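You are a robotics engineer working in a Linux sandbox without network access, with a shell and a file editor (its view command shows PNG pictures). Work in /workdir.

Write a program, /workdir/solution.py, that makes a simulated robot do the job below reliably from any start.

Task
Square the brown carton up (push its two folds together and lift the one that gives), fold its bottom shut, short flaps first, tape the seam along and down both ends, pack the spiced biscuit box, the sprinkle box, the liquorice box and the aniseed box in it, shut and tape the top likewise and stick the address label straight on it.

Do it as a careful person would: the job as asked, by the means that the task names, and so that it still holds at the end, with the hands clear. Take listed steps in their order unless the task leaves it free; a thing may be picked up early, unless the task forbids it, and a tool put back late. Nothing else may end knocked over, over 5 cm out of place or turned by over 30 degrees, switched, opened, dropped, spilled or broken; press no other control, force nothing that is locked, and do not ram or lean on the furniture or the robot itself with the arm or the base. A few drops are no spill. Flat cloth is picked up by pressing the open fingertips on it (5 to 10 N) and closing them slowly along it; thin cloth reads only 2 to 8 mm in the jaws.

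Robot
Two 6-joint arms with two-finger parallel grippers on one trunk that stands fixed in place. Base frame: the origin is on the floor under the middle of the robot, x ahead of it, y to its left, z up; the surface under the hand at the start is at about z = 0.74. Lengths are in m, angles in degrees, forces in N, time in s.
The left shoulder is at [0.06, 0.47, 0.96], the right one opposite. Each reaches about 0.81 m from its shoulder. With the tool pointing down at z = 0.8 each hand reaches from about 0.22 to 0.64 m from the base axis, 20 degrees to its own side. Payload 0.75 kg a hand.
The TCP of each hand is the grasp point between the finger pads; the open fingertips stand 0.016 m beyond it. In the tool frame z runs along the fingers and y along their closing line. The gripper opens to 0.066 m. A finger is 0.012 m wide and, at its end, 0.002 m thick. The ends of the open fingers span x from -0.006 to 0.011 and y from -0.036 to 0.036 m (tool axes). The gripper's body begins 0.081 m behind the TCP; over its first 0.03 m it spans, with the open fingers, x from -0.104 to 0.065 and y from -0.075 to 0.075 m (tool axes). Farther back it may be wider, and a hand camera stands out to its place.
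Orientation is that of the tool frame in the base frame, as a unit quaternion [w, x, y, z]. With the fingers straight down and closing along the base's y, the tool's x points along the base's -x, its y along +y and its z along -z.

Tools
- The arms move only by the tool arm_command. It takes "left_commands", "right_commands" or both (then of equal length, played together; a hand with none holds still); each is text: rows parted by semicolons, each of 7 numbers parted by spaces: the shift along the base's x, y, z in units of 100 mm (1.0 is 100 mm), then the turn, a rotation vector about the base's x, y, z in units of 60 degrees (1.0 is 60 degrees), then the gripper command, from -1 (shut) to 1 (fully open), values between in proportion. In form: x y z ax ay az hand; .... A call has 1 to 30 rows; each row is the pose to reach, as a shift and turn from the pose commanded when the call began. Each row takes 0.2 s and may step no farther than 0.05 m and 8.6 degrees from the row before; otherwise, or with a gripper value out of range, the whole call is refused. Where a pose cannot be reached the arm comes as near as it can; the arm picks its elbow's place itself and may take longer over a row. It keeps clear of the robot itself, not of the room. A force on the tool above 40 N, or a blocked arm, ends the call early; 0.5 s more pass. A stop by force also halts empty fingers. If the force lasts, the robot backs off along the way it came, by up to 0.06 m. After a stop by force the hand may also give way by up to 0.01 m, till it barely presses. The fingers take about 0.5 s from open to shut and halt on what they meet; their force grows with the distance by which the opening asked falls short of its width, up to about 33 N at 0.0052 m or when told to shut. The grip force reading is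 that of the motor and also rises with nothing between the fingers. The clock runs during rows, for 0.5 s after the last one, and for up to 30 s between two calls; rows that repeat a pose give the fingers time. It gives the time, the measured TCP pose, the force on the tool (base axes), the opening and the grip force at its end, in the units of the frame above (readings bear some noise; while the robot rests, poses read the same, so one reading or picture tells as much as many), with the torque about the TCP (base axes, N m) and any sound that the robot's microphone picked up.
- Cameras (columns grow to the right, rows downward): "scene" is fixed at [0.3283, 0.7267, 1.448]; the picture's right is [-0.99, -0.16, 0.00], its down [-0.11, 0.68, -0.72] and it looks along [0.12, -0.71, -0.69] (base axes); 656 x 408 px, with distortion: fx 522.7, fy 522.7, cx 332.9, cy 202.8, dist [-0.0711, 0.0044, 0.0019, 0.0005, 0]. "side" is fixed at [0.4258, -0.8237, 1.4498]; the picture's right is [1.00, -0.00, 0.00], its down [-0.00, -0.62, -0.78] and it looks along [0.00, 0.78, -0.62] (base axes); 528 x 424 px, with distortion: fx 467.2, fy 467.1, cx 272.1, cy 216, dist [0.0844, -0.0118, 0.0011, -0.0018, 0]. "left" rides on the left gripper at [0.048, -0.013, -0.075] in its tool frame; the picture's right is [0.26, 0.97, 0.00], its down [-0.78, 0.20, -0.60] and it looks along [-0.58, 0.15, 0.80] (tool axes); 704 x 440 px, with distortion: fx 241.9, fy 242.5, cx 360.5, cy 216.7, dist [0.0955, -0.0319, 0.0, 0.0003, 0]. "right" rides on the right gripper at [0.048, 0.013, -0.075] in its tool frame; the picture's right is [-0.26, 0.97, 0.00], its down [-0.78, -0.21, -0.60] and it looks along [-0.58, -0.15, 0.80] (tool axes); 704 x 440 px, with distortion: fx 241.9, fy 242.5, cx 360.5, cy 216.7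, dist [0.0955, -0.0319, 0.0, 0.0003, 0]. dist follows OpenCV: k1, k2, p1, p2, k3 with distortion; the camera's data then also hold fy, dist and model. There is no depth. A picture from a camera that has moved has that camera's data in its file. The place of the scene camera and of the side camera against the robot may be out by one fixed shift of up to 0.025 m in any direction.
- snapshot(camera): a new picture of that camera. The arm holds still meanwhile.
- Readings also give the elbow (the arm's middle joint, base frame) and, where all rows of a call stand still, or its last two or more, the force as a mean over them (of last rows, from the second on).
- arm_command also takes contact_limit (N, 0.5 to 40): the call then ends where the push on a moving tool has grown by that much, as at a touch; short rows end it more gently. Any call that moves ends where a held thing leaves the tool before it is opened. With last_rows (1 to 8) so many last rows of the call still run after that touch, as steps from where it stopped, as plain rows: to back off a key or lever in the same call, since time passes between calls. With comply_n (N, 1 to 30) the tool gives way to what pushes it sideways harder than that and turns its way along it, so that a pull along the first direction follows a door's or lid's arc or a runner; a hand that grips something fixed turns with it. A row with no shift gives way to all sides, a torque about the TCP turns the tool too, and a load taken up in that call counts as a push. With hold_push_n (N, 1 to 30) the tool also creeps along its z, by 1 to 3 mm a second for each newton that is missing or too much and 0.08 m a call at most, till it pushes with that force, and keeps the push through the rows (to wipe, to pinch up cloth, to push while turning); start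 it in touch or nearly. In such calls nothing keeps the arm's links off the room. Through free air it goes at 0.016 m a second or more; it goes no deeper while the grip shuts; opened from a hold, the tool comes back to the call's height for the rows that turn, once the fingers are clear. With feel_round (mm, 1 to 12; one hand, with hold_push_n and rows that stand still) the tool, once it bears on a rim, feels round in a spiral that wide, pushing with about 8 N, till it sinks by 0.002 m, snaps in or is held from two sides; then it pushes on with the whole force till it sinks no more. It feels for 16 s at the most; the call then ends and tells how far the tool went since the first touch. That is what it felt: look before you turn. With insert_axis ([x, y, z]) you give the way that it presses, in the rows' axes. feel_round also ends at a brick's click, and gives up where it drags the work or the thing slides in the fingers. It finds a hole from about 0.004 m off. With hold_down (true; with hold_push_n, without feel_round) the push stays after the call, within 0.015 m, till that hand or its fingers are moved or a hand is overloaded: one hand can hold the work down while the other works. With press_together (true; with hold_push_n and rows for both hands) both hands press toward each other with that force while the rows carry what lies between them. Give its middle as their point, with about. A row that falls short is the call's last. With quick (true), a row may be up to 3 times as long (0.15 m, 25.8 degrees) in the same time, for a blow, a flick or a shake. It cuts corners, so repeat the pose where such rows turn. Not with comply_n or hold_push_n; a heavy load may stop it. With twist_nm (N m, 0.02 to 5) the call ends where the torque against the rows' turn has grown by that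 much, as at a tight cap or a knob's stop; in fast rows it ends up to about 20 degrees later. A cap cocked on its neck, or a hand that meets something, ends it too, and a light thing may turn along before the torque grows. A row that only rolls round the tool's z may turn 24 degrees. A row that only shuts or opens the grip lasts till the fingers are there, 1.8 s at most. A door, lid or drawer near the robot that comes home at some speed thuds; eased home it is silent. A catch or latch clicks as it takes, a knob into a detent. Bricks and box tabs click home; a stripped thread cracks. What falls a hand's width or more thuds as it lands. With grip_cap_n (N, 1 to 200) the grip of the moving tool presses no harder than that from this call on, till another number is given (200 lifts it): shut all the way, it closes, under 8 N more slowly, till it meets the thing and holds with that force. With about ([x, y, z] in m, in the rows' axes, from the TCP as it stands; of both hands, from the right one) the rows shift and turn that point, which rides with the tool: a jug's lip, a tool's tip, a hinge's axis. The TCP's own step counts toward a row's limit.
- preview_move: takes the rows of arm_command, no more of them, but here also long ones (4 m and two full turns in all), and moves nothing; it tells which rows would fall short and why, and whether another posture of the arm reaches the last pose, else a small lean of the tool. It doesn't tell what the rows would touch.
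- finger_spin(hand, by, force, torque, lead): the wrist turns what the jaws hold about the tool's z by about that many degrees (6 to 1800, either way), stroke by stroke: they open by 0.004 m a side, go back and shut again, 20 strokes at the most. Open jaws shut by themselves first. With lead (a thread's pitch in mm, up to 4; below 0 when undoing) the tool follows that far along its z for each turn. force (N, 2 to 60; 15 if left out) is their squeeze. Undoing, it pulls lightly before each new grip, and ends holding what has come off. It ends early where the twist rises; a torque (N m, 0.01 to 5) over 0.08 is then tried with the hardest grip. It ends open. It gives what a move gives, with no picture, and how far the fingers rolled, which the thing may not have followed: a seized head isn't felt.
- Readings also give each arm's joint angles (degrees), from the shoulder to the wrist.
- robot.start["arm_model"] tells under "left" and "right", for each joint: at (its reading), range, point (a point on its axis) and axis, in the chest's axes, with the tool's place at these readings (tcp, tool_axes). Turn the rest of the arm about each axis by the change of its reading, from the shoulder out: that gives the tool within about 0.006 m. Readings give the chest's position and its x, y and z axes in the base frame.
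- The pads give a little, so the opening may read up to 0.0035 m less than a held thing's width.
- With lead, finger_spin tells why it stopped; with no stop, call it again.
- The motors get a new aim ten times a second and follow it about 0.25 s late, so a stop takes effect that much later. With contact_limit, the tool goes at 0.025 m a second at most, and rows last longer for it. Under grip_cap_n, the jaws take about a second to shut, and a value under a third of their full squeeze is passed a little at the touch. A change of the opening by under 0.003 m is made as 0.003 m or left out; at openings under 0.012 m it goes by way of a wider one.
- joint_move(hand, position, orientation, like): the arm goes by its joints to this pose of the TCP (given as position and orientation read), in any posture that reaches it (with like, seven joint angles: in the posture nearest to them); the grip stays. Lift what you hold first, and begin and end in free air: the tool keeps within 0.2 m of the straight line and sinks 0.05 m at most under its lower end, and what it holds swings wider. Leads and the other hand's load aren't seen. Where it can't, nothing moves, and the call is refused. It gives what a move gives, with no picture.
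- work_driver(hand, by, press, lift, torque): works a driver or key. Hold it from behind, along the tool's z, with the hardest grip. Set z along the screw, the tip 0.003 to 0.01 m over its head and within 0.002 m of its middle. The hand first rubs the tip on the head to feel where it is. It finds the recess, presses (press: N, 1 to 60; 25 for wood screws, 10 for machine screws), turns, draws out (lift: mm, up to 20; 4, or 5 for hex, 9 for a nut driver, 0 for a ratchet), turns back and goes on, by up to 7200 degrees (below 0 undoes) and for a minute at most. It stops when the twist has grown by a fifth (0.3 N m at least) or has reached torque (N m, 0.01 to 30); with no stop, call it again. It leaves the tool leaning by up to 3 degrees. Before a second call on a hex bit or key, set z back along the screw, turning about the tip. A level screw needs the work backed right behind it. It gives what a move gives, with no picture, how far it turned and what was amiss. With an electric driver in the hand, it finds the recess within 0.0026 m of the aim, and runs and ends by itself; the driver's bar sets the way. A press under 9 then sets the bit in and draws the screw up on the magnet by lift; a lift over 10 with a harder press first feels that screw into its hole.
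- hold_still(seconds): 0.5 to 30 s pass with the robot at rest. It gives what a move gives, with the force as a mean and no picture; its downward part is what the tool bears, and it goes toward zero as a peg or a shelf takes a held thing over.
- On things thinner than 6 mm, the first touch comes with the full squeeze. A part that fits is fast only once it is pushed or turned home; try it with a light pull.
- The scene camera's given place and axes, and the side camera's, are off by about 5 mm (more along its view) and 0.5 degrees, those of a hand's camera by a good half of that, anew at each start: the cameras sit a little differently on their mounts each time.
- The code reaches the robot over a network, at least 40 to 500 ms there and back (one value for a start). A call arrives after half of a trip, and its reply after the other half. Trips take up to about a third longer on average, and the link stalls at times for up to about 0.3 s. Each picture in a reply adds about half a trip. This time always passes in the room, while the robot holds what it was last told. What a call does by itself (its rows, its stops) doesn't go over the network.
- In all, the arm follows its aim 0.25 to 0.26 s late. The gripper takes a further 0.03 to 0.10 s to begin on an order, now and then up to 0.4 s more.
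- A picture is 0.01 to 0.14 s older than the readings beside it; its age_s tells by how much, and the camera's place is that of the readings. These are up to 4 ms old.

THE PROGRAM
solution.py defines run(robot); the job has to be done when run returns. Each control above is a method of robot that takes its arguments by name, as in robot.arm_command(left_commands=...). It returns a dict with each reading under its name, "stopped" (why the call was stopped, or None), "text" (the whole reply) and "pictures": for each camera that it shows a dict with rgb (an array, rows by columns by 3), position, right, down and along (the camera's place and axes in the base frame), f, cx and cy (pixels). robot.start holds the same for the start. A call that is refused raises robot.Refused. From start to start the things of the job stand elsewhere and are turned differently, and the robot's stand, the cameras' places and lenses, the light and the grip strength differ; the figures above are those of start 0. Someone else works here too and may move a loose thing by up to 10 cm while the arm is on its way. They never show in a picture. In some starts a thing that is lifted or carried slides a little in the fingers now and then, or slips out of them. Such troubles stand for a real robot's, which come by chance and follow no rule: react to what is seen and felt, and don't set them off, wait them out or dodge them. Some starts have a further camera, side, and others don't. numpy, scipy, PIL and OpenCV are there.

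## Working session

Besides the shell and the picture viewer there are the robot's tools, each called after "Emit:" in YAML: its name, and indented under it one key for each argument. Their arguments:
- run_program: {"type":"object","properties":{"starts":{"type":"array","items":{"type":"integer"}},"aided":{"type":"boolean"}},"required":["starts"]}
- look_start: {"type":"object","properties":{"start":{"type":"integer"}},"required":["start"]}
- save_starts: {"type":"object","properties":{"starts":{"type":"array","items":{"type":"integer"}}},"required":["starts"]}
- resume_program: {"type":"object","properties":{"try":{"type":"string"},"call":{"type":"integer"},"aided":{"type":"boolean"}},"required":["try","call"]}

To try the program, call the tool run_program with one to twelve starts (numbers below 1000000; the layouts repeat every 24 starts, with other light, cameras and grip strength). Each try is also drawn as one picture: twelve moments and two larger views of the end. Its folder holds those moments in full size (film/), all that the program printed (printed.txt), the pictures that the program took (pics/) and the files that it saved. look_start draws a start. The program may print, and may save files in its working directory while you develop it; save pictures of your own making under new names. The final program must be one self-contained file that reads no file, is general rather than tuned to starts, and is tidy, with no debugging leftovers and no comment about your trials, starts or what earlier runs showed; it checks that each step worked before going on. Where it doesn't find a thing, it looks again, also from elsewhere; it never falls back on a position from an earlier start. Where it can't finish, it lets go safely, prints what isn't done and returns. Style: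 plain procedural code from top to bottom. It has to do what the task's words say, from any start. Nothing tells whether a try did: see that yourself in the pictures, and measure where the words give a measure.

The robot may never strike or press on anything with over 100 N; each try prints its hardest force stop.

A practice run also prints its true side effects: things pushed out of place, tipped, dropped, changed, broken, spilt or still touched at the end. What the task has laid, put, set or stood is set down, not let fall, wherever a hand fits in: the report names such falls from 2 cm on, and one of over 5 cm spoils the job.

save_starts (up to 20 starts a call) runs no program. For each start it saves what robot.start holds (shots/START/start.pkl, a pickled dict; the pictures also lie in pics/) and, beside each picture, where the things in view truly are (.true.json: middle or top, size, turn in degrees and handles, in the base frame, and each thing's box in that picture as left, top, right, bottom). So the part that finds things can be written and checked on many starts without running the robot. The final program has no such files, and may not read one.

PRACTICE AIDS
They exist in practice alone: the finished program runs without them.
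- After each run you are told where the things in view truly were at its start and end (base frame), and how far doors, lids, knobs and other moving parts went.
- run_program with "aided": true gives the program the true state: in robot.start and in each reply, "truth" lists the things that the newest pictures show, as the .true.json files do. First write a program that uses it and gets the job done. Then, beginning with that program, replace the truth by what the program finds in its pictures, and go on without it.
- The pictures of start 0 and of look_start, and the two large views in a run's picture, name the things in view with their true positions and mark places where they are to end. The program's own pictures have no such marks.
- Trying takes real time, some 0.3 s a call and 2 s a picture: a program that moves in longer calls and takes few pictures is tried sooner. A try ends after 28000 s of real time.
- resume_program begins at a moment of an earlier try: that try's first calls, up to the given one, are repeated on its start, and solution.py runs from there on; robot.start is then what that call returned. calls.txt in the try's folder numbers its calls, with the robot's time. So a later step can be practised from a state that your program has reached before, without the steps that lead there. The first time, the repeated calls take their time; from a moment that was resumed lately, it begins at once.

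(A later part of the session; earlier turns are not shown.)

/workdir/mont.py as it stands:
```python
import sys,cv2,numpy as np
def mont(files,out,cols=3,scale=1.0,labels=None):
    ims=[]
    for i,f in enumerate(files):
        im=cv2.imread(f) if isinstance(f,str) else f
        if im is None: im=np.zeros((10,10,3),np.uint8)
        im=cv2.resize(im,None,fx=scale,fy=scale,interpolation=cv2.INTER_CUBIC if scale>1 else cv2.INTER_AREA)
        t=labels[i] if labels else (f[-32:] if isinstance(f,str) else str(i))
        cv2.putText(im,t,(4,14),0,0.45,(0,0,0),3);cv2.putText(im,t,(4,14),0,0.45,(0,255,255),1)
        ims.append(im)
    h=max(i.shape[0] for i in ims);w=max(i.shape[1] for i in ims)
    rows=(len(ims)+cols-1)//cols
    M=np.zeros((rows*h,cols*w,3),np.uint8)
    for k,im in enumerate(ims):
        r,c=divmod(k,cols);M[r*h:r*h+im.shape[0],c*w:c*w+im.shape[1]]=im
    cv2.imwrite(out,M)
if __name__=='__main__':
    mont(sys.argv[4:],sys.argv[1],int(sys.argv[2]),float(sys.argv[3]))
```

```bash
cd /workdir && cat src/mot.py
```

```text
# Moving the arms

HANDS = ('left', 'right')
OPEN, SHUT = 0.066, 0.0
STICKING = np.array([0.24, 0.42, 0.38, 0.15, 0.11, 0.28])
SAG = np.array([0.0, 2.2, 1.5, 2.5, 1.65, 0.0])
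S = {}


def call(name, **args):
    """One call to the robot; its readings are kept."""
    reply = getattr(S['robot'], name)(**args)
    if 'left_position' in reply:
        S['read'] = reply
    return reply


def read_pose(h):
    return pose(S['read'][h + '_position'], from_quat(S['read'][h + '_orientation']))


def read_joints(h):
    return np.delete(np.array(S['read'][h + '_joint angles']), 2)


def correction(h, q, offset):
    """From where the motors say a hand is to where it is. An offset holds six joint angles and the base's shift."""
    return shifted(fk(h, q + offset[:6]), offset[6:] / 1000) @ inv(fk(h, q))


def tool(h):
    return correction(h, read_joints(h), S['offset'][h]) @ read_pose(h)


def force(h):
    return np.array(S['read'][h + '_ft_force'])


def opening(h):
    return S['read'][h + '_grip_width']


def levers(h, q):
    """How far the TCP rises per radian of each joint."""
    z = fk(h, q)[2, 3]
    return np.array([fk(h, q + d)[2, 3] - z for d in np.eye(6) * 0.1]) / np.radians(0.1)


def postures(h, T):
    return ik(h, shifted(T, -S['offset'][h][6:] / 1000))


def reached(h, q):
    return shifted(fk(h, q), S['offset'][h][6:] / 1000)


def nearest_joints(h, T, near):
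    """The joint angles for a pose that lie nearest to given ones, or None. A straight wrist keeps the roll that it has."""
    q = min(postures(h, T), key=lambda q: np.abs(q - near).sum(), default=None)
    if q is not None and abs(q[4]) < 1:
        roll = near[3] - q[3]
        q[3:] = near[3], q[4] * np.cos(np.radians(roll)), (q[5] - roll + 180) % 360 - 180
    return q


def aim_here(h):
    S['aim'][h], S['q'][h] = tool(h), read_joints(h) + S['offset'][h][:6]


def holding_pose(h):
    """The commanded pose under which a free arm rests where it is."""
    return fk(h, read_joints(h) + SAG * levers(h, read_joints(h)))


def begin(robot):
    S.clear()
    S.update(robot=robot, read=robot.start, aim={}, sent={}, grip={}, q={}, lead={}, offset={}, mount={}, carried={})
    for h in HANDS:
        S['offset'][h], S['grip'][h], S['lead'][h] = np.zeros(9), OPEN, np.zeros(6)
        S['sent'][h] = holding_pose(h)
        aim_here(h)
    S['mount'] = {camera: np.zeros(6) for camera in robot.start['pictures']}


def with_allowance(h, T):
    """The pose to command so that the soft, sticky joints come to rest at T."""
    q = nearest_joints(h, within_reach(h, T, 0.601), S['q'][h])
    if q is None:
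        return inv(correction(h, S['q'][h] - S['offset'][h][:6], S['offset'][h])) @ T
    S['lead'][h] = np.clip(S['lead'][h] + 2 * (q - S['q'][h]), -STICKING, STICKING)
    S['q'][h] = q
    return fk(h, q - S['offset'][h][:6] + S['lead'][h] + SAG * levers(h, q))


def play(rows, **options):
    """Sends rows of (pose, opening) per hand. False if the motion was cut short."""
    count = len(next(iter(rows.values())))
    for first in range(0, count, 30):
        texts, sent = {}, {}
        for h, own in rows.items():
            A = B = S['sent'][h]
            lines = []
            for T, w in own[first:first + 30]:
                T = with_allowance(h, T)
                size = max(np.linalg.norm((T - B)[:3, 3]) / 0.0495, np.linalg.norm(rotvec(T[:3, :3] @ B[:3, :3].T)) / 8.5)
                B = between(B, T, 1 / max(size, 1.0))
                row = (*(10 * (B - A)[:3, 3]), *(rotvec(B[:3, :3] @ A[:3, :3].T) / 60), np.clip(w / 0.033 - 1, -1, 1))
                lines.append(' '.join('%.4f' % v for v in row))
            texts[h + '_commands'], sent[h] = ';'.join(lines), B
        reply = call('arm_command', **texts, **options)
        cut = bool(reply['stopped']) or 'out of reach' in reply['text'] and max(apart(T, read_pose(h)) for h, T in sent.items()) > 0.035
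        for h, own in rows.items():
            S['aim'][h], S['grip'][h] = own[first:first + 30][-1]
            S['sent'][h] = sent[h]
            q = nearest_joints(h, S['aim'][h], read_joints(h))
            S['q'][h] = S['q'][h] if q is None else q
            if cut:
                S['sent'][h] = read_pose(h) if reply['stopped'] else holding_pose(h)
                aim_here(h)
        if cut:
            return False
    return True


def go(*stations, step=0.04, turn=7.5, rest=0, may_stop=False, **options):
    """Moves through stations: dicts of hand -> pose and hand_grip -> opening. False if it was stopped and may be."""
    used = [h for h in HANDS if any(h in s or h + '_grip' in s for s in stations)]
    now = {h: (S['aim'][h], S['grip'][h]) for h in used}
    rows = {h: [] for h in used}
    for s in stations:
        goal = {h: (s.get(h, now[h][0]), s.get(h + '_grip', now[h][1])) for h in used}
        n = s.get('rows', 1)
        for h in used:
            A, B = now[h][0], goal[h][0]
            n = max(n, np.linalg.norm(B[:3, 3] - A[:3, 3]) / s.get('step', step),
                    np.linalg.norm(rotvec(B[:3, :3] @ A[:3, :3].T)) / s.get('turn', turn))
        n = int(np.ceil(n - 1e-6))
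        for h in used:
            rows[h] += [(between(now[h][0], goal[h][0], k / n), goal[h][1]) for k in range(1, n + 1)]
        now = goal
    for h in used:
        rows[h] += [now[h]] * rest
    done = play(rows, **options)
    if not done and not may_stop:
        raise RuntimeError('a move was cut short: %s' % (S['read']['stopped'] or 'out of reach'))
    return done


def leeway(h, q, poses):
    """The least room to the joints' ends and to a straight wrist while an arm follows poses from the angles q."""
    least, A = 30.0, reached(h, q)
    for B in poses:
        for s in (0.25, 0.5, 0.75, 1):
            q, before = nearest_joints(h, between(A, B, s), q), q
            if q is None or np.abs(q - before).max() > 60:
                return -1.0
            least = min(least, (q - JOINT_LO).min(), (JOINT_HI - q).min(), abs(q[4]))
        A = B
    return least


def posture(h, T, ahead=()):
    """The best joint angles for a pose from which further poses are to follow, or None. A wrist that needs no flip is preferred."""
    return max(postures(h, T), key=lambda q: min(leeway(h, q, [T, *ahead]), 12) + 1.5 * np.sign(q[4]), default=None)


def within_reach(h, T, reach=0.582):
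    """The pose, drawn toward the shoulder as far as is needed."""
    wrist = T[:3, 3] - T[:3, 2] * HAND - SHOULDER[h] - S['offset'][h][6:] / 1000
    spare = np.sqrt(max(reach ** 2 - wrist[2] ** 2, 0.01)) / np.linalg.norm(wrist[:2])
    return shifted(T, min(spare - 1, 0) * wrist * [1, 1, 0])


def raised(h, T, height):
    return within_reach(h, shifted(T, max(height - T[2, 3], 0) * UP)) if T[2, 3] < height else T


def lifted(h, q, height):
    """Joint angles with the shoulder raised until the hand is at least at a height."""
    for _ in range(2):
        q = q - np.eye(6)[1] * np.clip(np.degrees((reached(h, q)[2, 3] - height) / min(levers(h, q)[1], -0.1)), 0, 30)
    return q


def swing(ends, height):
    """Stations along which arms go from one set of joint angles to another."""
    n = 1
    for h, (a, b) in ends.items():
        way = [fk(h, lifted(h, a + (b - a) * s, height)) for s in np.linspace(0, 1, 9)]
        n = max(n, np.abs(b - a).max() / 12)
        for A, B in zip(way, way[1:]):
            n = max(n, 8 * np.linalg.norm((B - A)[:3, 3]) / 0.04, 8 * np.linalg.norm(rotvec(B[:3, :3] @ A[:3, :3].T)) / 7.5)
    return [{'step': 0.05, 'turn': 8.5, **{h: reached(h, lifted(h, a + (b - a) * s, height)) for h, (a, b) in ends.items()}}
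            for s in np.linspace(0, 1, int(np.ceil(n)) + 1)[1:]]


def above(h, q, height):
    """The joint angles after a hand has risen to a height: straight up, or by the shoulder where the wrist would balk."""
    up = raised(h, reached(h, q), height)
    if leeway(h, q, [up]) > np.clip(leeway(h, q, [reached(h, q)]) - 1, 0, 10):
        return nearest_joints(h, up, q)
    return np.clip(lifted(h, q, height), JOINT_LO + 2, JOINT_HI - 2)


def route(joints, height):
    """Stations that lift hands to a height and swing them there to over given joint angles."""
    up, ends, flips = {}, {}, []
    for h, q in joints.items():
        a, b = above(h, S['q'][h], height), above(h, q, height)
        up[h], ends[h] = reached(h, a), (a, b)
        if a[4] * b[4] < 0:
            before, after = a + (b - a) * a[4] / (a[4] - b[4]) + np.outer([14, -14], np.eye(6)[4]) * np.sign(a[4])
            flips += swing({h: (a, before)}, height) + swing({h: (before, after)}, height)
            ends[h] = after, b
    return [up, *flips, *swing(ends, height)]


def crowding(h, stations):
    """By how much an arm and its load come nearer to the larger things on their way than is safe, or than they are at its ends."""
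    poses = [S['aim'][h]] + [s[h] for s in stations if h in s]
    load = S['carried'][h]['points'] if h in S['carried'] else np.zeros((0, 3))
    clouds = [np.vstack([arm_points(h, T), at(T, load)]) for A, B in zip(poses, poses[1:]) for T in (A, between(A, B, 0.5), B)]
    gaps = [[distance_to(solid, points).min() for points in clouds] for solid in obstacles()]
    return sum(max(min(0.025, d[0] - 0.005, d[-1] - 0.005) - min(d), 0) for d in gaps)


def travel(goals, height, ahead=None, **last):
    """Takes hands to their goals by way of a height, or of a greater one where that is needed to keep clear."""
    joints = {h: posture(h, T, (ahead or {}).get(h, ())) for h, T in goals.items()}
    if any(q is None for q in joints.values()):
        raise RuntimeError('a place is out of reach')
    routes = []
    for extra in (0, 0.05, 0.1, 0.16, 0.22):
        stations = route(joints, height + extra) + [dict(goals, step=0.025, **last)]
        crowded = sum(crowding(h, stations) for h in goals)
        routes.append((crowded + 0.02 * extra, extra, stations))
        if not crowded:
            break
    go(*min(routes)[2], rest=1)


def untwist(h):
    """Rolls a straight wrist back and bends it a little, by its joints, since rows can only bend it the way that it is rolled."""
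    q = read_joints(h)
    if abs(q[4]) < 7:
        q[3:] = 0, 12, np.clip((q[3] + q[5] + 180) % 360 - 180, -170, 170)
        q = lifted(h, q, tool(h)[2, 3] + 0.005)
        S['sent'][h] = T = fk(h, q)
        x, y, z, w = Rot.from_matrix(T[:3, :3]).as_quat()
        call('joint_move', hand=h, position=T[:3, 3].tolist(), orientation=[w, x, y, z], like=np.insert(q, 2, 0).tolist())
        aim_here(h)


def backed(T, distance):
    return shifted(T, -distance * T[:3, 2])


def grasp(h, T, width):
    """Goes on to a pose with open fingers and shuts them there."""
    go({h + '_grip': 0.05, 'rows': 2}, {h: T}, step=0.015, rest=1)
    settle({h: T})
    go({h + '_grip': SHUT, 'rows': 4})
    dprint('grasp %.1f' % (opening(h) * 1000))
    check_grip(h, width)


def holds(h, width):
    return max(width - 0.005, 0.0005) < opening(h) < width + 0.005


def check_grip(h, width):
    if not holds(h, width):
        raise RuntimeError('the %s hand does not hold what it should' % h)


def release(h, distance=0.05, gap=0.04):
    go({h + '_grip': gap, 'rows': 3}, {h: backed(S['aim'][h], distance)}, step=0.02)


def settle(goals, tolerance=0.0015, tries=2):
    """Makes up for the sag and friction of the joints, in free air."""
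    for _ in range(tries):
        if max(np.linalg.norm((T - tool(h))[:3, 3]) for h, T in goals.items()) < tolerance:
            return
        for h in goals:
            shift, turn = (tool(h) - S['aim'][h])[:3, 3], tool(h)[:3, :3] @ S['aim'][h][:3, :3].T
            if np.linalg.norm(shift) > 0.008 or np.linalg.norm(rotvec(turn)) > 2.5:
                S['sent'][h] = pose(S['sent'][h][:3, 3] + shift, turn @ S['sent'][h][:3, :3])
                aim_here(h)
        go(steer(goals, gain=0.9, limit=0.05), rest=1)


def press_down(h, T, newtons):
    """Sinks a hand toward a pose under the surface until it pushes with a force."""
    for _ in range(10):
        if force(h)[2] > newtons and tool(h)[2, 3] < T[2, 3] + 0.014:
            return
        go(steer({h: T}, limit=0.006), rest=1)


def camera_pose(view, offset, mount):
    T = view['read'] @ small_pose(mount)
    return T if offset is None else correction(view['camera'], view['q'], offset) @ T


def look(camera):
    view = make_view(call('snapshot', camera=camera)['pictures'][camera])
    view.update(camera=camera, read=view['T'])
    if camera in HANDS:
        view.update(q=read_joints(camera), opening=opening(camera), tool=read_pose(camera))
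    view['T'] = camera_pose(view, S['offset'].get(camera), S['mount'][camera])
    return view


def look_round():
    return [look(camera) for camera in S['mount']]


def steer(goals, free=None, gain=0.7, limit=0.004):
    """One step that moves each hand's aim by what it is off its goal; a free direction is left as it is."""
    station = {}
    for h, T in goals.items():
        miss = T[:3, 3] - tool(h)[:3, 3]
        if free is not None:
            miss -= free * (miss @ free)
        turn = np.clip(rotvec(T[:3, :3] @ tool(h)[:3, :3].T) * gain, -700 * limit, 700 * limit)
        A = S['aim'][h]
        station[h] = pose(A[:3, 3] + np.clip(gain * miss, -limit, limit), cv2.Rodrigues(np.radians(turn))[0] @ A[:3, :3])
    return station
```

```bash
cd /workdir && cat src/flap.py && cat xb.py build.py src/devrun.py
```

```text
# Folding the flaps

RIM, FLAP, TOP = DEEP / 2, 0.0868, 0.0525
OUT = {h: np.array([0, -m, 0]) for h, m in MIRROR.items()}


def leaning(h, lean):
    """A hand leaning toward its own end of the carton, with its fingers closing across the carton."""
    a = np.radians(lean)
    return frame(-OUT[h] * np.sin(a) - UP * np.cos(a), x=OUT[h])


def on_short_flap(h, E, angle, across, r, lean, aside=0):
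    """Shut fingertips on the outside of the short flap at a hand's own end of the carton E."""
    a, M = np.radians(angle), ry(np.radians(aside)) @ leaning(h, lean)
    p = [across, 0, RIM - CARD] + OUT[h] * (LONG / 2 - r * np.sin(a) + CARD * np.cos(a)) + UP * (r * np.cos(a) + CARD * np.sin(a))
    return E @ pose(p - M @ [np.interp(angle + lean, [85, 95], [-0.003, 0.008]), 0, 0.016], M)


def holding_near_flap(h, E, angle=0):
    hinge = E @ pose([-SHORT / 2 - CARD / 2, 0, RIM], ry(np.radians(angle)))
    return hinge @ pose(0.08 * OUT[h] + (FLAP - 0.014) * UP, leaning(h, 40))


def on_long_flap(h, E, angle, side):
    """Shut fingertips on the outside of the near (side: -1) or far (1) long flap of the carton E."""
    a, M = np.radians(angle), leaning(h, 40)
    p = 0.06 * OUT[h] + [side * (SHORT / 2 - 0.07 * np.sin(a) + CARD * np.cos(a)), 0, RIM + 0.07 * np.cos(a) + CARD * np.sin(a)]
    return E @ pose(p - M @ [0.008, 0, 0.016], M)


def overbend_right_flap(E, angle):
    """While the left hand holds the near flap, the right one bends its short flap so far in that it stays down."""
    hold, high = holding_near_flap('left', E, angle), E[2, 3] + RIM + FLAP + 0.04
    deep = [on_short_flap('right', E, a, 0, np.interp(a, [90, 150], [0.068, 0.06]), np.interp(a, [60, 175], [25, -12]))
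            for a in range(-25, 166, 10)]
    if E[2, 3] == TALL:
        # The open tube folds flat under a push anywhere but beside the held wall.
        first = [on_short_flap('right', E, a, -0.075, 0.068, 25, 20) for a in (*range(-25, 66, 10), 45, 25, 10)]
    else:
        # Long flaps that lean inward would catch the short ones.
        first = [on_long_flap('right', E, a, 1) for a in (55, 0, -22, 0)]
        first[0] = shifted(first[0], 0.06 * UP)
    travel({'left': backed(hold, 0.05), 'right': first[0]}, high, {'left': [hold], 'right': first + deep}, right_grip=SHUT)
    check_carton()
    grasp('left', hold, CARD)
    if E[2, 3] == TALL:
        go(*[{'right': T} for T in first[:-3]], step=0.012)
        dprint('first')
        go(*[{'right': T} for T in first[-3:] + deep[4:-8]], step=0.012)
    else:
        go({'left': holding_near_flap('left', E, -10), 'right': shifted(first[0], -0.03 * UP)},
           *[{'right': T} for T in first[1:]], step=0.012)
        dprint('splayed')
        travel({'right': deep[0]}, high, {'right': deep})
        go(*[{'right': T} for T in deep[:-8]], step=0.012)
    dprint('R90')
    go(*[{'right': T} for T in deep[-8:]], {'right': shifted(deep[-1], E[:3, :3] @ OUT['right'] * 0.012)},
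       step=0.012, rest=2, contact_limit=28)
    dprint('Rmax')
    go(*[{'right': T} for T in deep[:-12:-1]], {'left': hold}, step=0.015)
    release('left')
    dprint('Rrest')


def fold_far_flap(E, high):
    """The left fingertips lay the far flap down while the right hand holds the near one. Gives their way."""
    angles = range(-45, 96, 10)
    arc = [on_long_flap('left', E, a, 1) for a in angles]
    travel({'left': arc[0]}, high, {'left': arc})
    far = []
    for lead in (0.02, 0.032, 0.04):
        back = far[:3:-1]
        # The aim runs ahead since the arms give sideways. Drawing the wall along keeps its flap off the edge of a short one.
        far = [shifted(T, np.interp(a, [-5, 25, 65, 95], [0, -lead, -lead, 0.012 - lead]) * E[:3, 0]
                       + np.interp(a, [-5, 35, 75], [-0.005, 0.01, 0]) * E[:3, 1]) for T, a in zip(arc, angles)]
        go(*[{'left': T} for T in back + far[3:10]], step=0.01)
        go(*[{'left': T} for T in far[10:]], step=0.01, rest=1)
        dprint('far %s' % mm(at(inv(E), tool('left')[:3, 3]) - at(inv(E), arc[-1][:3, 3])))
        if np.linalg.norm((tool('left') - arc[-1])[:3, 3]) < 0.025:
            break
    return far


def fold_the_rest(E, angle):
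    """The left hand holds its short flap down until the near long flap lies over it; then the far flap follows."""
    high = E[2, 3] + RIM + FLAP + 0.04
    aside = angle if angle > 15 else -3 if E[2, 3] == TALL else -10
    near = [holding_near_flap('right', E, a) for a in np.linspace(aside, 50, 6)]
    hold = holding_near_flap('right', E, angle)
    short = [on_short_flap('left', E, a, 0.03, np.interp(a, [30, 90], [0.065, 0.05]), np.interp(a, [0, 80], [30, 45]))
             for a in range(-25, 106, 10)]
    travel({'left': short[0], 'right': backed(hold, 0.05)}, high, {'left': short, 'right': near}, left_grip=SHUT)
    check_carton()
    grasp('right', hold, CARD)
    expect(E, 0, [50, 50, 85, 85], STRAIGHT if E[2, 3] == TALL else FOLDED)
    go({'right': near[0], 'turn': 4}, *[{'left': T} for T in short], step=0.01, rest=1)
    dprint('L')
    for _ in range(4):
        if tool('left')[2, 3] > short[-2][2, 3] and force('left')[2] < 22:
            go(steer({'left': short[-1]}, limit=0.006), rest=1)
            dprint('L')
    go(*[{'right': T} for T in near], turn=4, rest=1)
    dprint('near')
    go({'left': backed(short[-1], 0.07)})
    far = fold_far_flap(E, high)
    go({'right': holding_near_flap('right', E, 20)}, turn=5)
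    release('right', gap=0.03)
    last = [on_long_flap('right', E, a, -1) for a in range(5, 96, 10)]
    travel({'right': last[0]}, high, {'right': last}, right_grip=SHUT)
    go(*[{'right': T} for T in last], step=0.01, rest=2)
    dprint('both')
    go(*[{'left': far[k - 1], 'right': last[k - 1]} for k in range(-1, -7, -1)], step=0.015)
    dprint('rest')


def fold_flaps():
    """Folds the upper flaps, the short ones first, until the long ones stay half shut over them."""
    E, shear, flaps = watch()
    if min(flaps[:2]) > 32 and sum(flaps[:2]) > 80:
        return True
    if not bring_to('fold' if E[2, 3] == TALL else 'pack', 0.045):
        return False
    if max(flaps[:2]) < 12:
        E = E @ pose([0, -SHORT / 2 * np.sin(np.radians(shear)), 0])
        overbend_right_flap(E, max(flaps[0], -20))
        expect(E, 0, [flaps[0], flaps[1], flaps[2], 85], STRAIGHT if E[2, 3] == TALL else FOLDED)
        E, _, flaps = watch()
    fold_the_rest(E, np.clip(flaps[0], -20, 50))
    return False
# experiment build: python3 xb.py file.py [@run:start:mark] ; file.py defines run(robot) or exp()
import sys,subprocess
subprocess.run(['python3','build.py']+sys.argv[2:])
s=open('solution.py').read()+'\n'+open(sys.argv[1]).read()+'''
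def run(robot):
    begin(robot)
    for t in robot.start.get('truth', []) or []: TR[t['name']] = dict(t, t=0)
    if RESUME is not None:
        old = pickle.loads(RESUME)
        S.update(old['S']); NCALL[0] = old['n']
        for k, v in old['TR'].items(): TR.setdefault(k, v)
    try: exp()
    except Exception: print(traceback.format_exc()); _print('crash')
    keep()
'''
open('solution.py','w').write(s);compile(s,'s','exec')
import sys,glob,os,pickle,re
# usage: build.py [stop=N] [@run:start:mark] | final
P='kin cam mot see dbg sq stand flap turn tape pack label find watch start job devrun'.split()
A=sys.argv[1:]
if 'final' in A: P=[p for p in P if p not in ('dbg','devrun')]
s=''.join(open('/workdir/src/%s.py'%p).read() for p in P)
if 'final' in A:
    s=re.sub(r'^ +(dprint|st|show|mark)\(.*\n','',s,flags=re.M)
else:
    b=None
    for a in A:
        if a[0]=='@':
            r,st,m=a[1:].split(':')
            d=glob.glob('/workdir/runs/%03d_start%s'%(int(r),st))[0]
            b=open(d+'/mark_%s.pkl'%m,'rb').read();print('resume',os.path.basename(d),pickle.loads(b)['n'])
    s+='\nSTOP_AT = %d\nRESUME = %r\n'%(([int(a[5:]) for a in A if a.startswith('stop=')]+[99])[0],b)
open('/workdir/solution.py','w').write(s)
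compile(s,'solution.py','exec')


_carton_state = carton_state
def carton_state(views):
    q, state = _carton_state(views)
    s = ''
    if state:
        level, p = state
        s = '%s [%s] y%.0f a%.0f %s' % ({TABLE: 'lying', TALL: 'tall', SQUAT: 'squat'}[level], mm(p[:2]), p[2], p[3], p[4:8].round().astype(int))
        if 'brown carton' in TR:
            c = TR['brown carton']; walls = carton_shape(level)(p)[[0, 3]].mean(1)
            e = min((w - gauged(c['centre']) for w in walls), key=np.linalg.norm)
            s += ' ERR %s y%.1f' % (mm(e[:2]), (p[2] - c['yaw'] - yaw_of(S.get('gauge', np.eye(4)))) % 180 - 90)
        S['E'] = level_pose(*p[:3], level)
    dprint('watch q%.2f %s' % (q, s))
    return q, state
_calibrate = calibrate
def calibrate(views, place, *a):
    r = _calibrate(views, place, *a)
    if 'brown carton' in TR:
        c = TR['brown carton']; T = level_pose(*c['centre'][:2], c['yaw'] + 90)
        S['gauge'] = r[0] @ inv(T); print('  gauge', mm((r[0] - T)[:2, 3]), '%.1f' % yaw_of(S['gauge']))
    return r
def run(robot):
    begin(robot)
    for t in robot.start.get('truth', []) or []: TR[t['name']] = dict(t, t=0)
    if RESUME is not None:
        old = pickle.loads(RESUME)
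        S.update(old['S']); NCALL[0] = old['n']
        for k, v in old['TR'].items(): TR.setdefault(k, v)
        S.setdefault('gun home', S['tape gun'])
    try:
        for k, (what, *step) in enumerate(JOB):
            if k < S.get('step', 0): continue
            S.update(step=k, what=what, end='top' if k > 9 else 'bottom'); mark(str(k))
            if k >= STOP_AT: break
            print('== %d %s t=%.0f' % (k, what, S['read']['time']))
            if not persist(*step):
                print('NOT DONE', what); _print('NOT DONE', what)
                break
        else:
            _print('all done'); print('ALL DONE')
        persist(withdraw)
    except Exception:
        print(traceback.format_exc()); _print('crash')
    keep()
```

```bash
cd /workdir && sed -n 28,222p runs/134_start58/log.txt | grep -v '^[0-9]*    \. ' | sed -e 's/(the readings.*//' -e 's/~//g' -e 's/  */ /g' -e 's/\[ /[/g' | grep -v 'bare \[0\.[ 0]*0\.[ 0]*0\.[ 0.]*\]' | cut -c1-160
```

```text
91 half | C[390 56 744] y-92 t1 w47 L0 R-0 F0 B0 F[3 3 -3][-4 -9 2]
94 103 | C[356 -88 747] y-91 t3 w100 L0 R-0 F0 B0 F[1 1 1][-1 -2 24]
96 STOP stopped in row 18 (right hand): the force on the tool passed its limit at 45 N 
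96 Trouble: a move was cut short: stopped in row 18 (right hand): the force on the tool passed its limit at 45 N 
107 watch q0.89 lying [346 -110] y-1 a89 [-1 -3 0 3] ERR -2 -3 y0.3 | C[349 -106 742] y-92 t0 w88 L0 R-0 F0 B0 F[-5 3 -1][-4 0 -1]
107 == 6 stand the carton on end t=151
113 flap 3.1 | C[336 -101 751] y-93 t7 w86 L0 R-0 F0 B-13 F[-4 0 1][0 1 -3]
120 watch q0.90 tall [346 -92] y16 a-6 [-1 -1 1 -1] ERR -2 2 y0.4 | C[262 -107 876] y-75 t90 w83 L0 R-0 F-1 B-2 F[2 0 -2][6 0 2]
120 == 7 fold the bottom shut t=174
129 grasp 2.4 | C[263 -106 877] y-75 t90 w83 L0 R-0 F-0 B-2 F[0 2 1][0 0 2]
130 first | C[263 -106 877] y-75 t90 w85 L0 R55 F-0 B-4 F[0 4 0][-2 -7 2]
131 R90 | C[264 -106 877] y-74 t90 w89 L0 R72 F-1 B-4 F[0 2 -1][-2 -5 2]
132 Rmax | C[257 -111 879] y-78 t91 w89 L0 R132 F-1 B-4 F[2 -6 -4][-2 14 4]
134 Rrest | C[260 -108 876] y-75 t90 w87 L-0 R72 F0 B-4 F[2 -5 1][4 3 1]
139 watch q0.86 tall [343 -88] y16 a-2 [1 -4 1 84] ERR -2 1 y0.4 | C[260 -108 876] y-75 t90 w87 L-0 R72 F0 B-4 F[-6 2 -3][0 -1 -3]
147 grasp 2.4 | C[260 -108 876] y-75 t90 w87 L-0 R72 F0 B-4 F[0 0 2][-1 0 2]
148 L | C[268 -110 876] y-78 t90 w86 L68 R72 F-4 B-6 F[-1 4 16][2 -4 2]
149 L | C[267 -110 876] y-78 t90 w86 L68 R72 F-4 B-6 F[0 2 15][2 -2 2]
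150 L | C[262 -109 877] y-76 t90 w88 L111 R72 F-3 B-4 F[0 -1 6][3 0 0]
151 near | C[283 -97 876] y-73 t91 w87 L113 R73 F17 B-4 F[6 -2 3][-9 -5 17]
155 STOP stopped in row 5 (left hand): the arm was blocked; the commanded pose is now the measured one
155 Trouble: a move was cut short: stopped in row 5 (left hand): the arm was blocked; the commanded pose is now the measured one
166 watch q0.81 tall [343 -68] y36 a0 [9 -3 13 6] ERR -4 -1 y-0.2 | C[277 -118 876] y-54 t90 w90 L73 R72 F8 B-2 F[-5 2 -2][-5 1 -4]
173 caged left | C[279 -119 877] y-54 t90 w90 L73 R72 F8 B0 F[-5 8 2][-4 -6 2]
174 shoved | C[274 -125 877] y-74 t90 w90 L73 R72 F8 B0 F[-6 8 0][4 -1 1]
180 watch q0.86 tall [353 -99] y17 a0 [9 -1 83 70] ERR -3 3 y0.4 | C[272 -126 876] y-74 t90 w90 L73 R72 F8 B-2 F[7 -4 2][-6 0 -3]
187 grasp 2.4 | C[272 -125 877] y-74 t90 w90 L73 R72 F8 B-2 F[-3 5 0][-1 0 1]
188 STOP stopped in row 11 (right hand): the force on the tool passed its limit at 45 N 
188 Trouble: a move was cut short: stopped in row 11 (right hand): the force on the tool passed its limit at 45 N 
199 watch q0.88 tall [362 -91] y16 a1 [8 -2 82 67] ERR -3 2 y0.4 | C[281 -117 876] y-75 t90 w90 L73 R72 F8 B-2 F[-6 2 -3][-5 1 -2]
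207 grasp 2.3 | C[281 -116 877] y-75 t90 w90 L73 R72 F8 B-2 F[-2 4 1][1 1 2]
208 first | C[275 -118 876] y-76 t90 w90 L72 R72 F8 B-2 F[-1 3 0][0 -2 1]
209 R90 | C[276 -119 877] y-76 t90 w90 L72 R72 F8 B-2 F[-1 4 0][-4 -5 0]
210 Rmax | C[275 -120 878] y-77 t90 w90 L72 R156 F8 B-2 F[-1 0 0][3 7 1]
212 Rrest | C[275 -120 876] y-76 t90 w90 L72 R84 F8 B-2 F[2 -6 1][4 3 0]
217 watch q0.87 tall [357 -96] y14 a1 [8 -2 81 82] ERR -3 2 y-0.0 | C[275 -120 876] y-76 t90 w90 L72 R84 F8 B-2 F[-5 2 -3][1 0 -2]
225 grasp 2.4 | C[274 -120 876] y-76 t90 w90 L72 R84 F8 B-2 F[0 0 2][-1 -2 2]
226 L | C[273 -120 876] y-76 t90 w90 L96 R84 F-2 B-2 F[1 -2 5][4 2 1]
227 near | C[274 -116 876] y-76 t90 w89 L98 R86 F47 B-2 F[0 -1 5][-3 -1 3]
231 far 0 -2 13 | C[264 -127 876] y-68 t90 w90 L89 R89 F49 B81 F[1 0 8][-2 0 2]
235 both | C[266 -124 876] y-68 t90 w89 L90 R90 F90 B84 F[2 0 6][-1 2 6]
236 rest | C[263 -137 876] y-61 t90 w90 L87 R87 F45 B48 F[0 0 -3][5 2 1]
241 watch q0.87 tall [336 -94] y29 a-0 [45 48 82 85] ERR -4 2 y-0.1 | C[263 -137 876] y-61 t90 w90 L87 R87 F45 B48 F[1 0 -2][-4 0 -3]
241 == 8 tape the bottom t=380
247 caged left | C[263 -135 876] y-61 t90 w90 L87 R87 F44 B48 F[-4 5 0][-4 -4 0]
248 shoved | C[329 -163 876] y-43 t90 w90 L87 R87 F44 B48 F[5 -4 -1][-5 -2 0]
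254 watch q0.93 tall [384 -100] y48 a-1 [44 48 82 83] ERR -5 1 y0.2 | C[329 -164 876] y-43 t90 w90 L87 R87 F44 B48 F[-6 3 -3][-5 0 -2]
259 search tape gun 0.99 | C[329 -164 876] y-43 t90 w90 L87 R87 F44 B48 F[-5 2 -2][4 1 1]
264 gun 0.98 2 | C[329 -164 876] y-43 t90 w90 L87 R87 F44 B48 F[-3 2 -2][1 1 2]
268 grasp 21.8 | C[329 -164 876] y-43 t90 w90 L87 R87 F44 B48 F[-2 0 -1][2 1 3]
272 held 0.84 | C[329 -164 876] y-43 t90 w90 L87 R87 F44 B48 F[1 -2 2][-6 -3 -7]
343 heard thud
343 STOP stopped in row 5 (right hand): the held thing left the tool; the commanded pose is now the measured one
343 Trouble: a move was cut short: stopped in row 5 (right hand): the held thing left the tool; the commanded pose is now the measured one
354 watch q0.95 tall [385 -99] y48 a-0 [86 87 85 86] ERR -5 -0 y0.2 | C[330 -163 876] y-43 t90 w90 L90 R90 F90 B90 F[-6 2 -4][-4 0 -3]
357 cover 1.00 45 45 | C[330 -163 876] y-43 t90 w90 L90 R90 F90 B90 F[5 -2 1][-8 -1 -3]
357 == 9 turn the carton over t=557
362 watch q0.96 tall [385 -100] y47 a-1 [86 86 86 87] ERR -5 -0 y0.1 | C[330 -163 876] y-43 t90 w90 L90 R90 F90 B90 F[-6 3 -1][6 -1 2]
370 caged left | C[330 -164 876] y-42 t90 w90 L90 R90 F90 B90 F[-3 6 1][-4 -2 1]
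371 shoved | C[295 -23 876] y-88 t90 w90 L90 R90 F90 B90 F[-9 5 -1][-2 -4 0]
377 watch q0.95 tall [380 -18] y2 a0 [88 86 84 82] ERR -2 2 y-0.1 | C[295 -23 876] y-88 t90 w90 L90 R90 F90 B90 F[5 -2 1][0 0 1]
384 pinched | C[308 -18 877] y-89 t90 w90 L90 R90 F90 B90 F[-4 13 4][-5 -14 6]
385 carried | C[344 29 742] y-91 t0 w90 L90 R90 F90 B90 F[-1 13 11][-5 -22 12]
391 watch q0.91 lying [341 31] y-1 a90 [89 90 87 87] ERR -1 2 y0.1 | C[344 30 742] y-91 t0 w90 L90 R90 F90 B90 F[-6 1 -2][-4 -2 -2]
398 bare [0. 0. 0.01 0. ] | C[344 30 742] y-91 t0 w90 L90 R90 F90 B90 F[-2 2 4][1 1 2]
399 pinched | C[356 31 742] y-90 t1 w90 L90 R90 F90 B90 F[-5 16 4][-4 -17 4]
400 carried | C[471 31 792] y-90 t90 w90 L90 R90 F90 B90 F[-4 20 9][-6 -19 10]
407 watch q0.88 squat [381 29] y0 a1 [3 1 0 1] ERR -0 1 y0.0 | C[471 31 792] y-90 t90 w90 L90 R90 F90 B90 F[-6 0 -1][-6 -1 -2]
407 == 10 pack the spiced biscuit box t=637
412 box spiced biscuit box left 0.96 1 | C[471 31 792] y-90 t90 w90 L-0 R0 F1 B1 F[1 1 2][-3 -1 0]
416 gripped 53.2 8.9 | C[471 31 792] y-90 t90 w90 L-0 R0 F1 B1 F[2 -1 3][-2 -1 0]
422 bare [0. 0. 0.01 0.01] | C[471 31 792] y-90 t90 w90 L-0 R0 F1 B1 F[-4 5 -3][-2 -1 -1]
423 low | C[471 31 792] y-90 t90 w90 L-0 R0 F1 B1 F[1 -1 0][-2 0 0]
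424 down | C[471 31 792] y-90 t90 w90 L-0 R0 F1 B1 F[1 -1 1][-1 0 -1]
428 inside 0.59 | C[470 31 792] y-90 t90 w90 L-0 R0 F1 B1 F[1 -1 2][-1 0 0]
428 == 11 pack the sprinkle box t=673
433 watch q0.92 squat [381 30] y1 a2 [1 2 0 1] ERR 1 3 y0.2 | C[470 31 792] y-90 t90 w90 L-0 R0 F1 B1 F[6 -1 1][-5 -2 -2]
438 box sprinkle box left 0.93 2 | C[470 31 792] y-90 t90 w90 L-0 R0 F1 B1 F[1 1 2][-3 -1 0]
442 gripped 54.1 9.3 | C[470 31 792] y-90 t90 w90 L-0 R0 F1 B1 F[0 -1 5][-3 0 0]
448 bare [0. 0. 0.01 0. ] | C[470 31 792] y-90 t90 w90 L-0 R0 F1 B1 F[-6 7 -3][-2 -1 0]
449 low | C[470 31 792] y-90 t90 w90 L-0 R0 F1 B1 F[0 -1 0][0 -1 0]
450 down | C[470 31 792] y-90 t90 w90 L-0 R0 F1 B1 F[1 0 1][-2 0 0]
454 inside 0.74 | C[470 31 792] y-90 t90 w90 L-0 R0 F1 B1 F[0 2 0][-1 0 0]
454 == 12 pack the liquorice box t=710
459 watch q0.89 squat [381 30] y0 a2 [1 2 0 1] ERR 1 2 y0.1 | C[470 31 792] y-90 t90 w90 L-0 R0 F1 B1 F[6 -1 0][-5 -2 -1]
464 box liquorice box left 0.83 6 | C[470 31 792] y-90 t90 w90 L-0 R0 F1 B1 F[-10 4 0][-4 -2 -1]
468 gripped 51.4 9.3 | C[470 31 792] y-90 t90 w90 L-0 R0 F1 B1 F[6 -3 4][-2 -1 0]
476 bare [0. 0. 0.01 0.01] | C[470 31 792] y-90 t90 w90 L-0 R0 F1 B1 F[7 -7 1][-2 -1 -1]
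477 low | C[470 31 792] y-90 t90 w90 L-0 R0 F1 B1 F[1 0 1][-2 -1 -1]
478 down | C[470 31 792] y-90 t90 w90 L-0 R0 F1 B1 F[0 -1 2][0 -2 0]
482 inside 0.44 | C[470 31 792] y-90 t90 w90 L-0 R0 F1 B-1 F[-1 3 0][-1 0 0]
482 == 13 pack the aniseed box t=749
487 watch q0.91 squat [381 30] y0 a2 [0 2 0 1] ERR 1 2 y0.1 | C[470 31 792] y-90 t90 w90 L-0 R0 F1 B-1 F[7 -2 0][1 2 1]
492 box aniseed box left 0.90 1 | C[470 31 792] y-90 t90 w90 L-0 R0 F1 B-1 F[1 0 2][0 1 1]
496 gripped 44.2 8.8 | C[470 31 792] y-90 t90 w90 L-0 R0 F1 B-1 F[-3 3 2][0 -1 0]
504 bare [0. 0. 0.01 0.01] | C[470 31 792] y-90 t90 w90 L-0 R0 F1 B-1 F[2 -2 -4][0 -1 0]
505 low | C[470 31 792] y-90 t90 w90 L-0 R0 F1 B-1 F[1 -1 1][0 1 0]
506 down | C[470 31 792] y-90 t90 w90 L-0 R0 F1 B-1 F[0 -2 2][0 0 1]
510 inside 0.63 | C[470 31 792] y-90 t90 w90 L-0 R0 F1 B-1 F[2 -2 2][1 0 1]
510 == 14 fold the top shut t=787
515 watch q0.90 squat [381 29] y0 a2 [-1 2 0 1] ERR 1 2 y-0.1 | C[470 31 792] y-90 t90 w90 L-0 R0 F1 B-1 F[6 -2 1][0 0 0]
520 bare [0. 0. 0. 0.01] | C[470 31 792] y-90 t90 w90 L-0 R0 F1 B-1 F[0 -1 3][1 0 2]
524 grasp 2.5 | C[470 32 792] y-90 t90 w90 L-0 R0 F1 B-1 F[1 0 4][0 -1 1]
525 splayed | C[474 37 792] y-88 t90 w90 L-0 R0 F-5 B-9 F[4 -3 -5][5 5 0]
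527 R90 | C[472 37 792] y-88 t90 w90 L-0 R78 F-1 B-9 F[2 -1 -2][-4 -8 3]
528 MOVED since 527 spiced biscuit [0.43, 0.075, 0.767] [0.423, 0.065, 0.767] -86.0 -90.0
528 MOVED since 527 liquorice box [0.428, 0.08, 0.802] [0.422, 0.07, 0.802] -88.0 -91.0
528 MOVED since 527 aniseed box [0.346, 0.073, 0.803] [0.339, 0.068, 0.803] 91.0 88.0
528 Rmax | C[463 25 792] y-91 t90 w90 L-0 R172 F-1 B-8 F[2 -3 -4][5 10 -2]
530 Rrest | C[462 26 792] y-91 t90 w90 L-0 R93 F-1 B0 F[5 -3 -1][4 5 -2]
535 watch q0.90 squat [374 27] y-0 a1 [1 -1 0 85] ERR 2 3 y0.4 | C[462 26 792] y-91 t90 w90 L-0 R93 F-1 B0 F[-5 0 -2][5 2 1]
544 grasp 2.5 | C[462 25 792] y-91 t90 w90 L-0 R93 F-1 B0 F[1 -1 1][1 1 3]
545 L | C[463 20 792] y-92 t90 w90 L98 R93 F-1 B-8 F[0 -1 6][3 4 -3]
546 near | C[467 25 792] y-91 t90 w90 L99 R93 F-1 B47 F[2 0 6][-6 -5 2]
549 MOVED since 548 spiced biscuit [0.427, 0.064, 0.767] [0.404, 0.079, 0.767] -89.0 -82.0
549 MOVED since 548 sprinkle box [0.34, 0.067, 0.767] [0.318, 0.07, 0.767] -90.0 -83.0
549 MOVED since 548 liquorice box [0.426, 0.07, 0.802] [0.402, 0.084, 0.802] -91.0 -83.0
549 MOVED since 548 aniseed box [0.343, 0.067, 0.803] [0.32, 0.07, 0.803] 89.0 96.0
550 far -6 -0 6 | C[449 44 792] y-84 t90 w90 L90 R93 F90 B48 F[-5 6 9][-6 -2 1]
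554 both | C[449 44 792] y-84 t90 w90 L90 R93 F90 B88 F[-5 4 7][-2 2 6]
555 rest | C[449 44 792] y-84 t90 w90 L88 R93 F52 B45 F[-3 2 -1][5 4 -2]
560 watch q0.88 squat [360 33] y7 a1 [42 52 71 83] ERR 1 1 y0.2 | C[449 44 792] y-84 t90 w90 L88 R93 F52 B45 F[0 -1 -3][2 0 0]
560 == 15 tape the top t=875
566 caged left | C[449 44 792] y-83 t90 w90 L88 R93 F52 B45 F[7 -2 -2][-4 -5 1]
567 MOVED since 566 spiced biscuit [0.404, 0.079, 0.767] [0.387, 0.031, 0.767] -82.0 -32.0
567 MOVED since 566 liquorice box [0.402, 0.084, 0.802] [0.382, 0.033, 0.802] -83.0 -33.0
567 shoved | C[442 43 792] y-33 t90 w90 L88 R93 F52 B45 F[4 -2 -4][-7 -3 2]
572 MOVED since 562 aniseed box [0.321, 0.07, 0.803] [0.34, -0.039, 0.803] 96.0 146.0
573 watch q0.96 squat [390 -30] y56 a0 [45 52 78 82] ERR -1 1 y-1.0 | C[442 43 792] y-33 t90 w90 L88 R92 F52 B45 F[-6 2 -2][5 2 0]
578 search tape gun 0.68 | C[442 43 792] y-33 t90 w90 L88 R92 F52 B45 F[-4 1 -1][6 2 1]
583 search tape gun 0.75 | C[442 43 792] y-33 t90 w90 L88 R92 F52 B45 F[-3 1 0][-5 -4 -1]
589 gun 0.49 10 | C[442 43 792] y-33 t90 w90 L88 R92 F52 B45 F[-2 0 0][0 0 11]
589 Trouble: the tape gun is not where it was
601 watch q0.95 squat [390 -30] y56 a0 [45 52 79 79] ERR -1 1 y-1.0 | C[442 43 792] y-33 t90 w90 L88 R92 F52 B45 F[-5 1 -2][-6 -1 -1]
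```

```bash
cd /workdir && grep -l "right hand): the held thing left" runs/*/log.txt | head -20; echo; grep -c "held 0" runs/1[0-3]*/log.txt | awk -F: '{s+=$2} END {print s}'; sed -n 112,140p runs/134_start58/log.txt | cut -c1-100; sed -n 340,346p runs/134_start58/calls.txt | cut -c1-200; cat lv.py
```

```text
runs/103_start18/log.txt
runs/118_start9/log.txt
runs/125_start40/log.txt
runs/134_start58/log.txt

111
304    . 3 -101 20 | 2 -101 11 | 14 -105 10 | 328 -164 F-3 M0.08 
305    . 2 -101 12 | 3 -99 11 | 16 -101 10 | 328 -164 F1 M0.20 
306    . -0 -99 8 | 3 -97 10 | 15 -98 11 | 328 -164 F2 M0.35 
307    . -2 -42 8 | 0 -42 11 | 13 -44 10 | 328 -164 F2 M0.31 rip, rip
310    . -2 21 8 | 1 20 11 | 12 19 10 | 328 -164 F2 M0.30 rip, rip
311    . -2 81 8 | 0 81 11 | 13 80 11 | 328 -164 F1 M0.26 rip, rip
312    . -3 81 12 | -3 81 11 | 10 81 11 | 329 -163 F-3 M0.15 
313    . -1 81 16 | -2 79 12 | 9 80 11 | 329 -163 F-2 M0.08 rip
314    . 0 83 12 | -1 81 12 | 11 81 11 | 329 -163 F-0 M-0.12 
315    . 1 85 8 | 1 81 12 | 12 81 11 | 329 -163 F1 M-0.46 rip
325    . -1 112 8 | 1 108 12 | 11 107 12 | 329 -163 F-1 M-0.38 rip
326    . -1 116 8 | 0 111 11 | 11 110 12 | 329 -163 F0 M-0.35 
327    . -1 120 8 | -2 121 9 | 10 121 9 | 329 -163 F-1 M-0.04 
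328    . 0 124 5 | -0 128 3 | 11 129 3 | 329 -163 F-2 M0.11 
329    . 0 128 -1 | -2 132 -8 | 9 132 -7 | 329 -163 F-4 M0.20 
330    . 2 118 -1 | -3 131 -17 | 8 132 -18 | 329 -163 F-6 M0.59 
331    . 3 113 -1 | -2 131 -17 | 9 132 -18 | 329 -163 F-5 M0.64 rip
332    . 4 113 -30 | 0 131 -39 | 11 132 -40 | 329 -163 F-1 M0.72 rip, rip
333    . 4 113 -66 | 0 130 -75 | 10 132 -77 | 329 -163 F-0 M0.75 
334    . 4 117 -44 | -1 130 -61 | 10 132 -63 | 329 -163 F-8 M0.66 
335    . 5 117 -43 | 0 129 -58 | 10 132 -61 | 329 -163 F-5 M0.49 
336    . 5 117 -42 | -0 129 -56 | 10 132 -59 | 329 -163 F-5 M0.47 snap
337    . 5 117 -41 | -0 132 -55 | 11 136 -58 | 330 -163 F-4 M0.46 
338    . 5 157 -36 | 2 157 -42 | 13 159 -44 | 330 -163 F-6 M0.26 
343   heard thud
343   STOP stopped in row 5 (right hand): the held thing left the tool; the commanded pose is now th
343 Trouble: a move was cut short: stopped in row 5 (right hand): the held thing left the tool; the 
354   watch q0.95 tall [385 -99] y48 a-0 [86 87 85 86] ERR -5 -0 y0.2 | C[330 -163 876] y-43 t90 w90
357   cover 1.00 45 45 | C[330 -163 876] y-43 t90 w90 L90 R90 F90 B90 F[ 5 -2  1][-8 -1 -3]
340 524.8 s arm_command
341 527.8 s arm_command
342 534.2 s arm_command
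343 536.2 s arm_command
344 537.4 s arm_command
345 538.5 s arm_command
346 539.7 s arm_command
PARTS='kin cam mot see sq stand flap turn tape pack label find watch start'.split()
import sys,glob,json,pickle,os
exec(''.join(open('/workdir/src/%s.py'%p).read() for p in PARTS))
from dev import gam,draw
from mont import mont
np.set_printoptions(precision=3,suppress=True,linewidth=200)
def dprint(*a): print(*a)
def rundir(run,start=None): return [x for x in sorted(glob.glob('/workdir/runs/%03d_*'%run)) if start is None or x.endswith('start%d'%start)][0]
def views(run,start=None,lo=0,hi=1e9):
    d=rundir(run,start);A=pickle.load(open(d+'/views.pkl','rb'))
    fs=sorted(glob.glob(d+'/pics/*.png'),key=lambda f:int(os.path.basename(f).split('_')[0]))[-len(A):]
    V=[]
    for v,f in zip(A,fs):
        assert f.endswith(v['camera']+'.png')
        if lo<=v['n']<=hi:
            for k in ('colours','clear'): v.pop(k,0)
            v['rgb']=np.ascontiguousarray(cv2.imread(f)[:,:,::-1]);V.append(v)
    return V
def state(run,start,k):
    S.update(pickle.load(open(rundir(run,start)+'/mark_%s.pkl'%k,'rb'))['S'])
def save(ims,cols=3,sc=1,names=None): mont([gam(np.ascontiguousarray(i[:,:,::-1]),0.75) for i in ims],'v/a.png',cols,sc,names or ['']*len(ims))
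def gl(TR):
    g=TR['blue tape gun'];c=np.array(g['centre']);d=c-np.array(g['handles'][0])
    return level_pose(c[0],c[1],np.degrees(np.arctan2(d[1],d[0])-np.arctan2(0.0175,0.0935)),0.769)
def dif(A,B,m=360):
    D=inv(B)@A;return '%3.0f %3.0f %5.1f'%(*(D[:2,3]*1000),(np.degrees(np.arctan2(D[1,0],D[0,0]))+m/2)%m-m/2)
def dots(v,P,col=(255,0,255),im=None,r=1):
    im=v['rgb'].copy() if im is None else im
    for p in project(v,np.reshape(P,(-1,3))):
        if np.isfinite(p).all(): cv2.circle(im,(int(round(p[0])),int(round(p[1]))),r,col,-1)
    return im
def over(v,faces,col=(255,0,255),im=None):
    colours(v);sm=rim_samples(faces);k,_=on_silhouette(v,sm)
    return dots(v,sm[k,0],col,im)
def mm(v): return ' '.join('%.0f' % x for x in np.array(v) * 1000)
```

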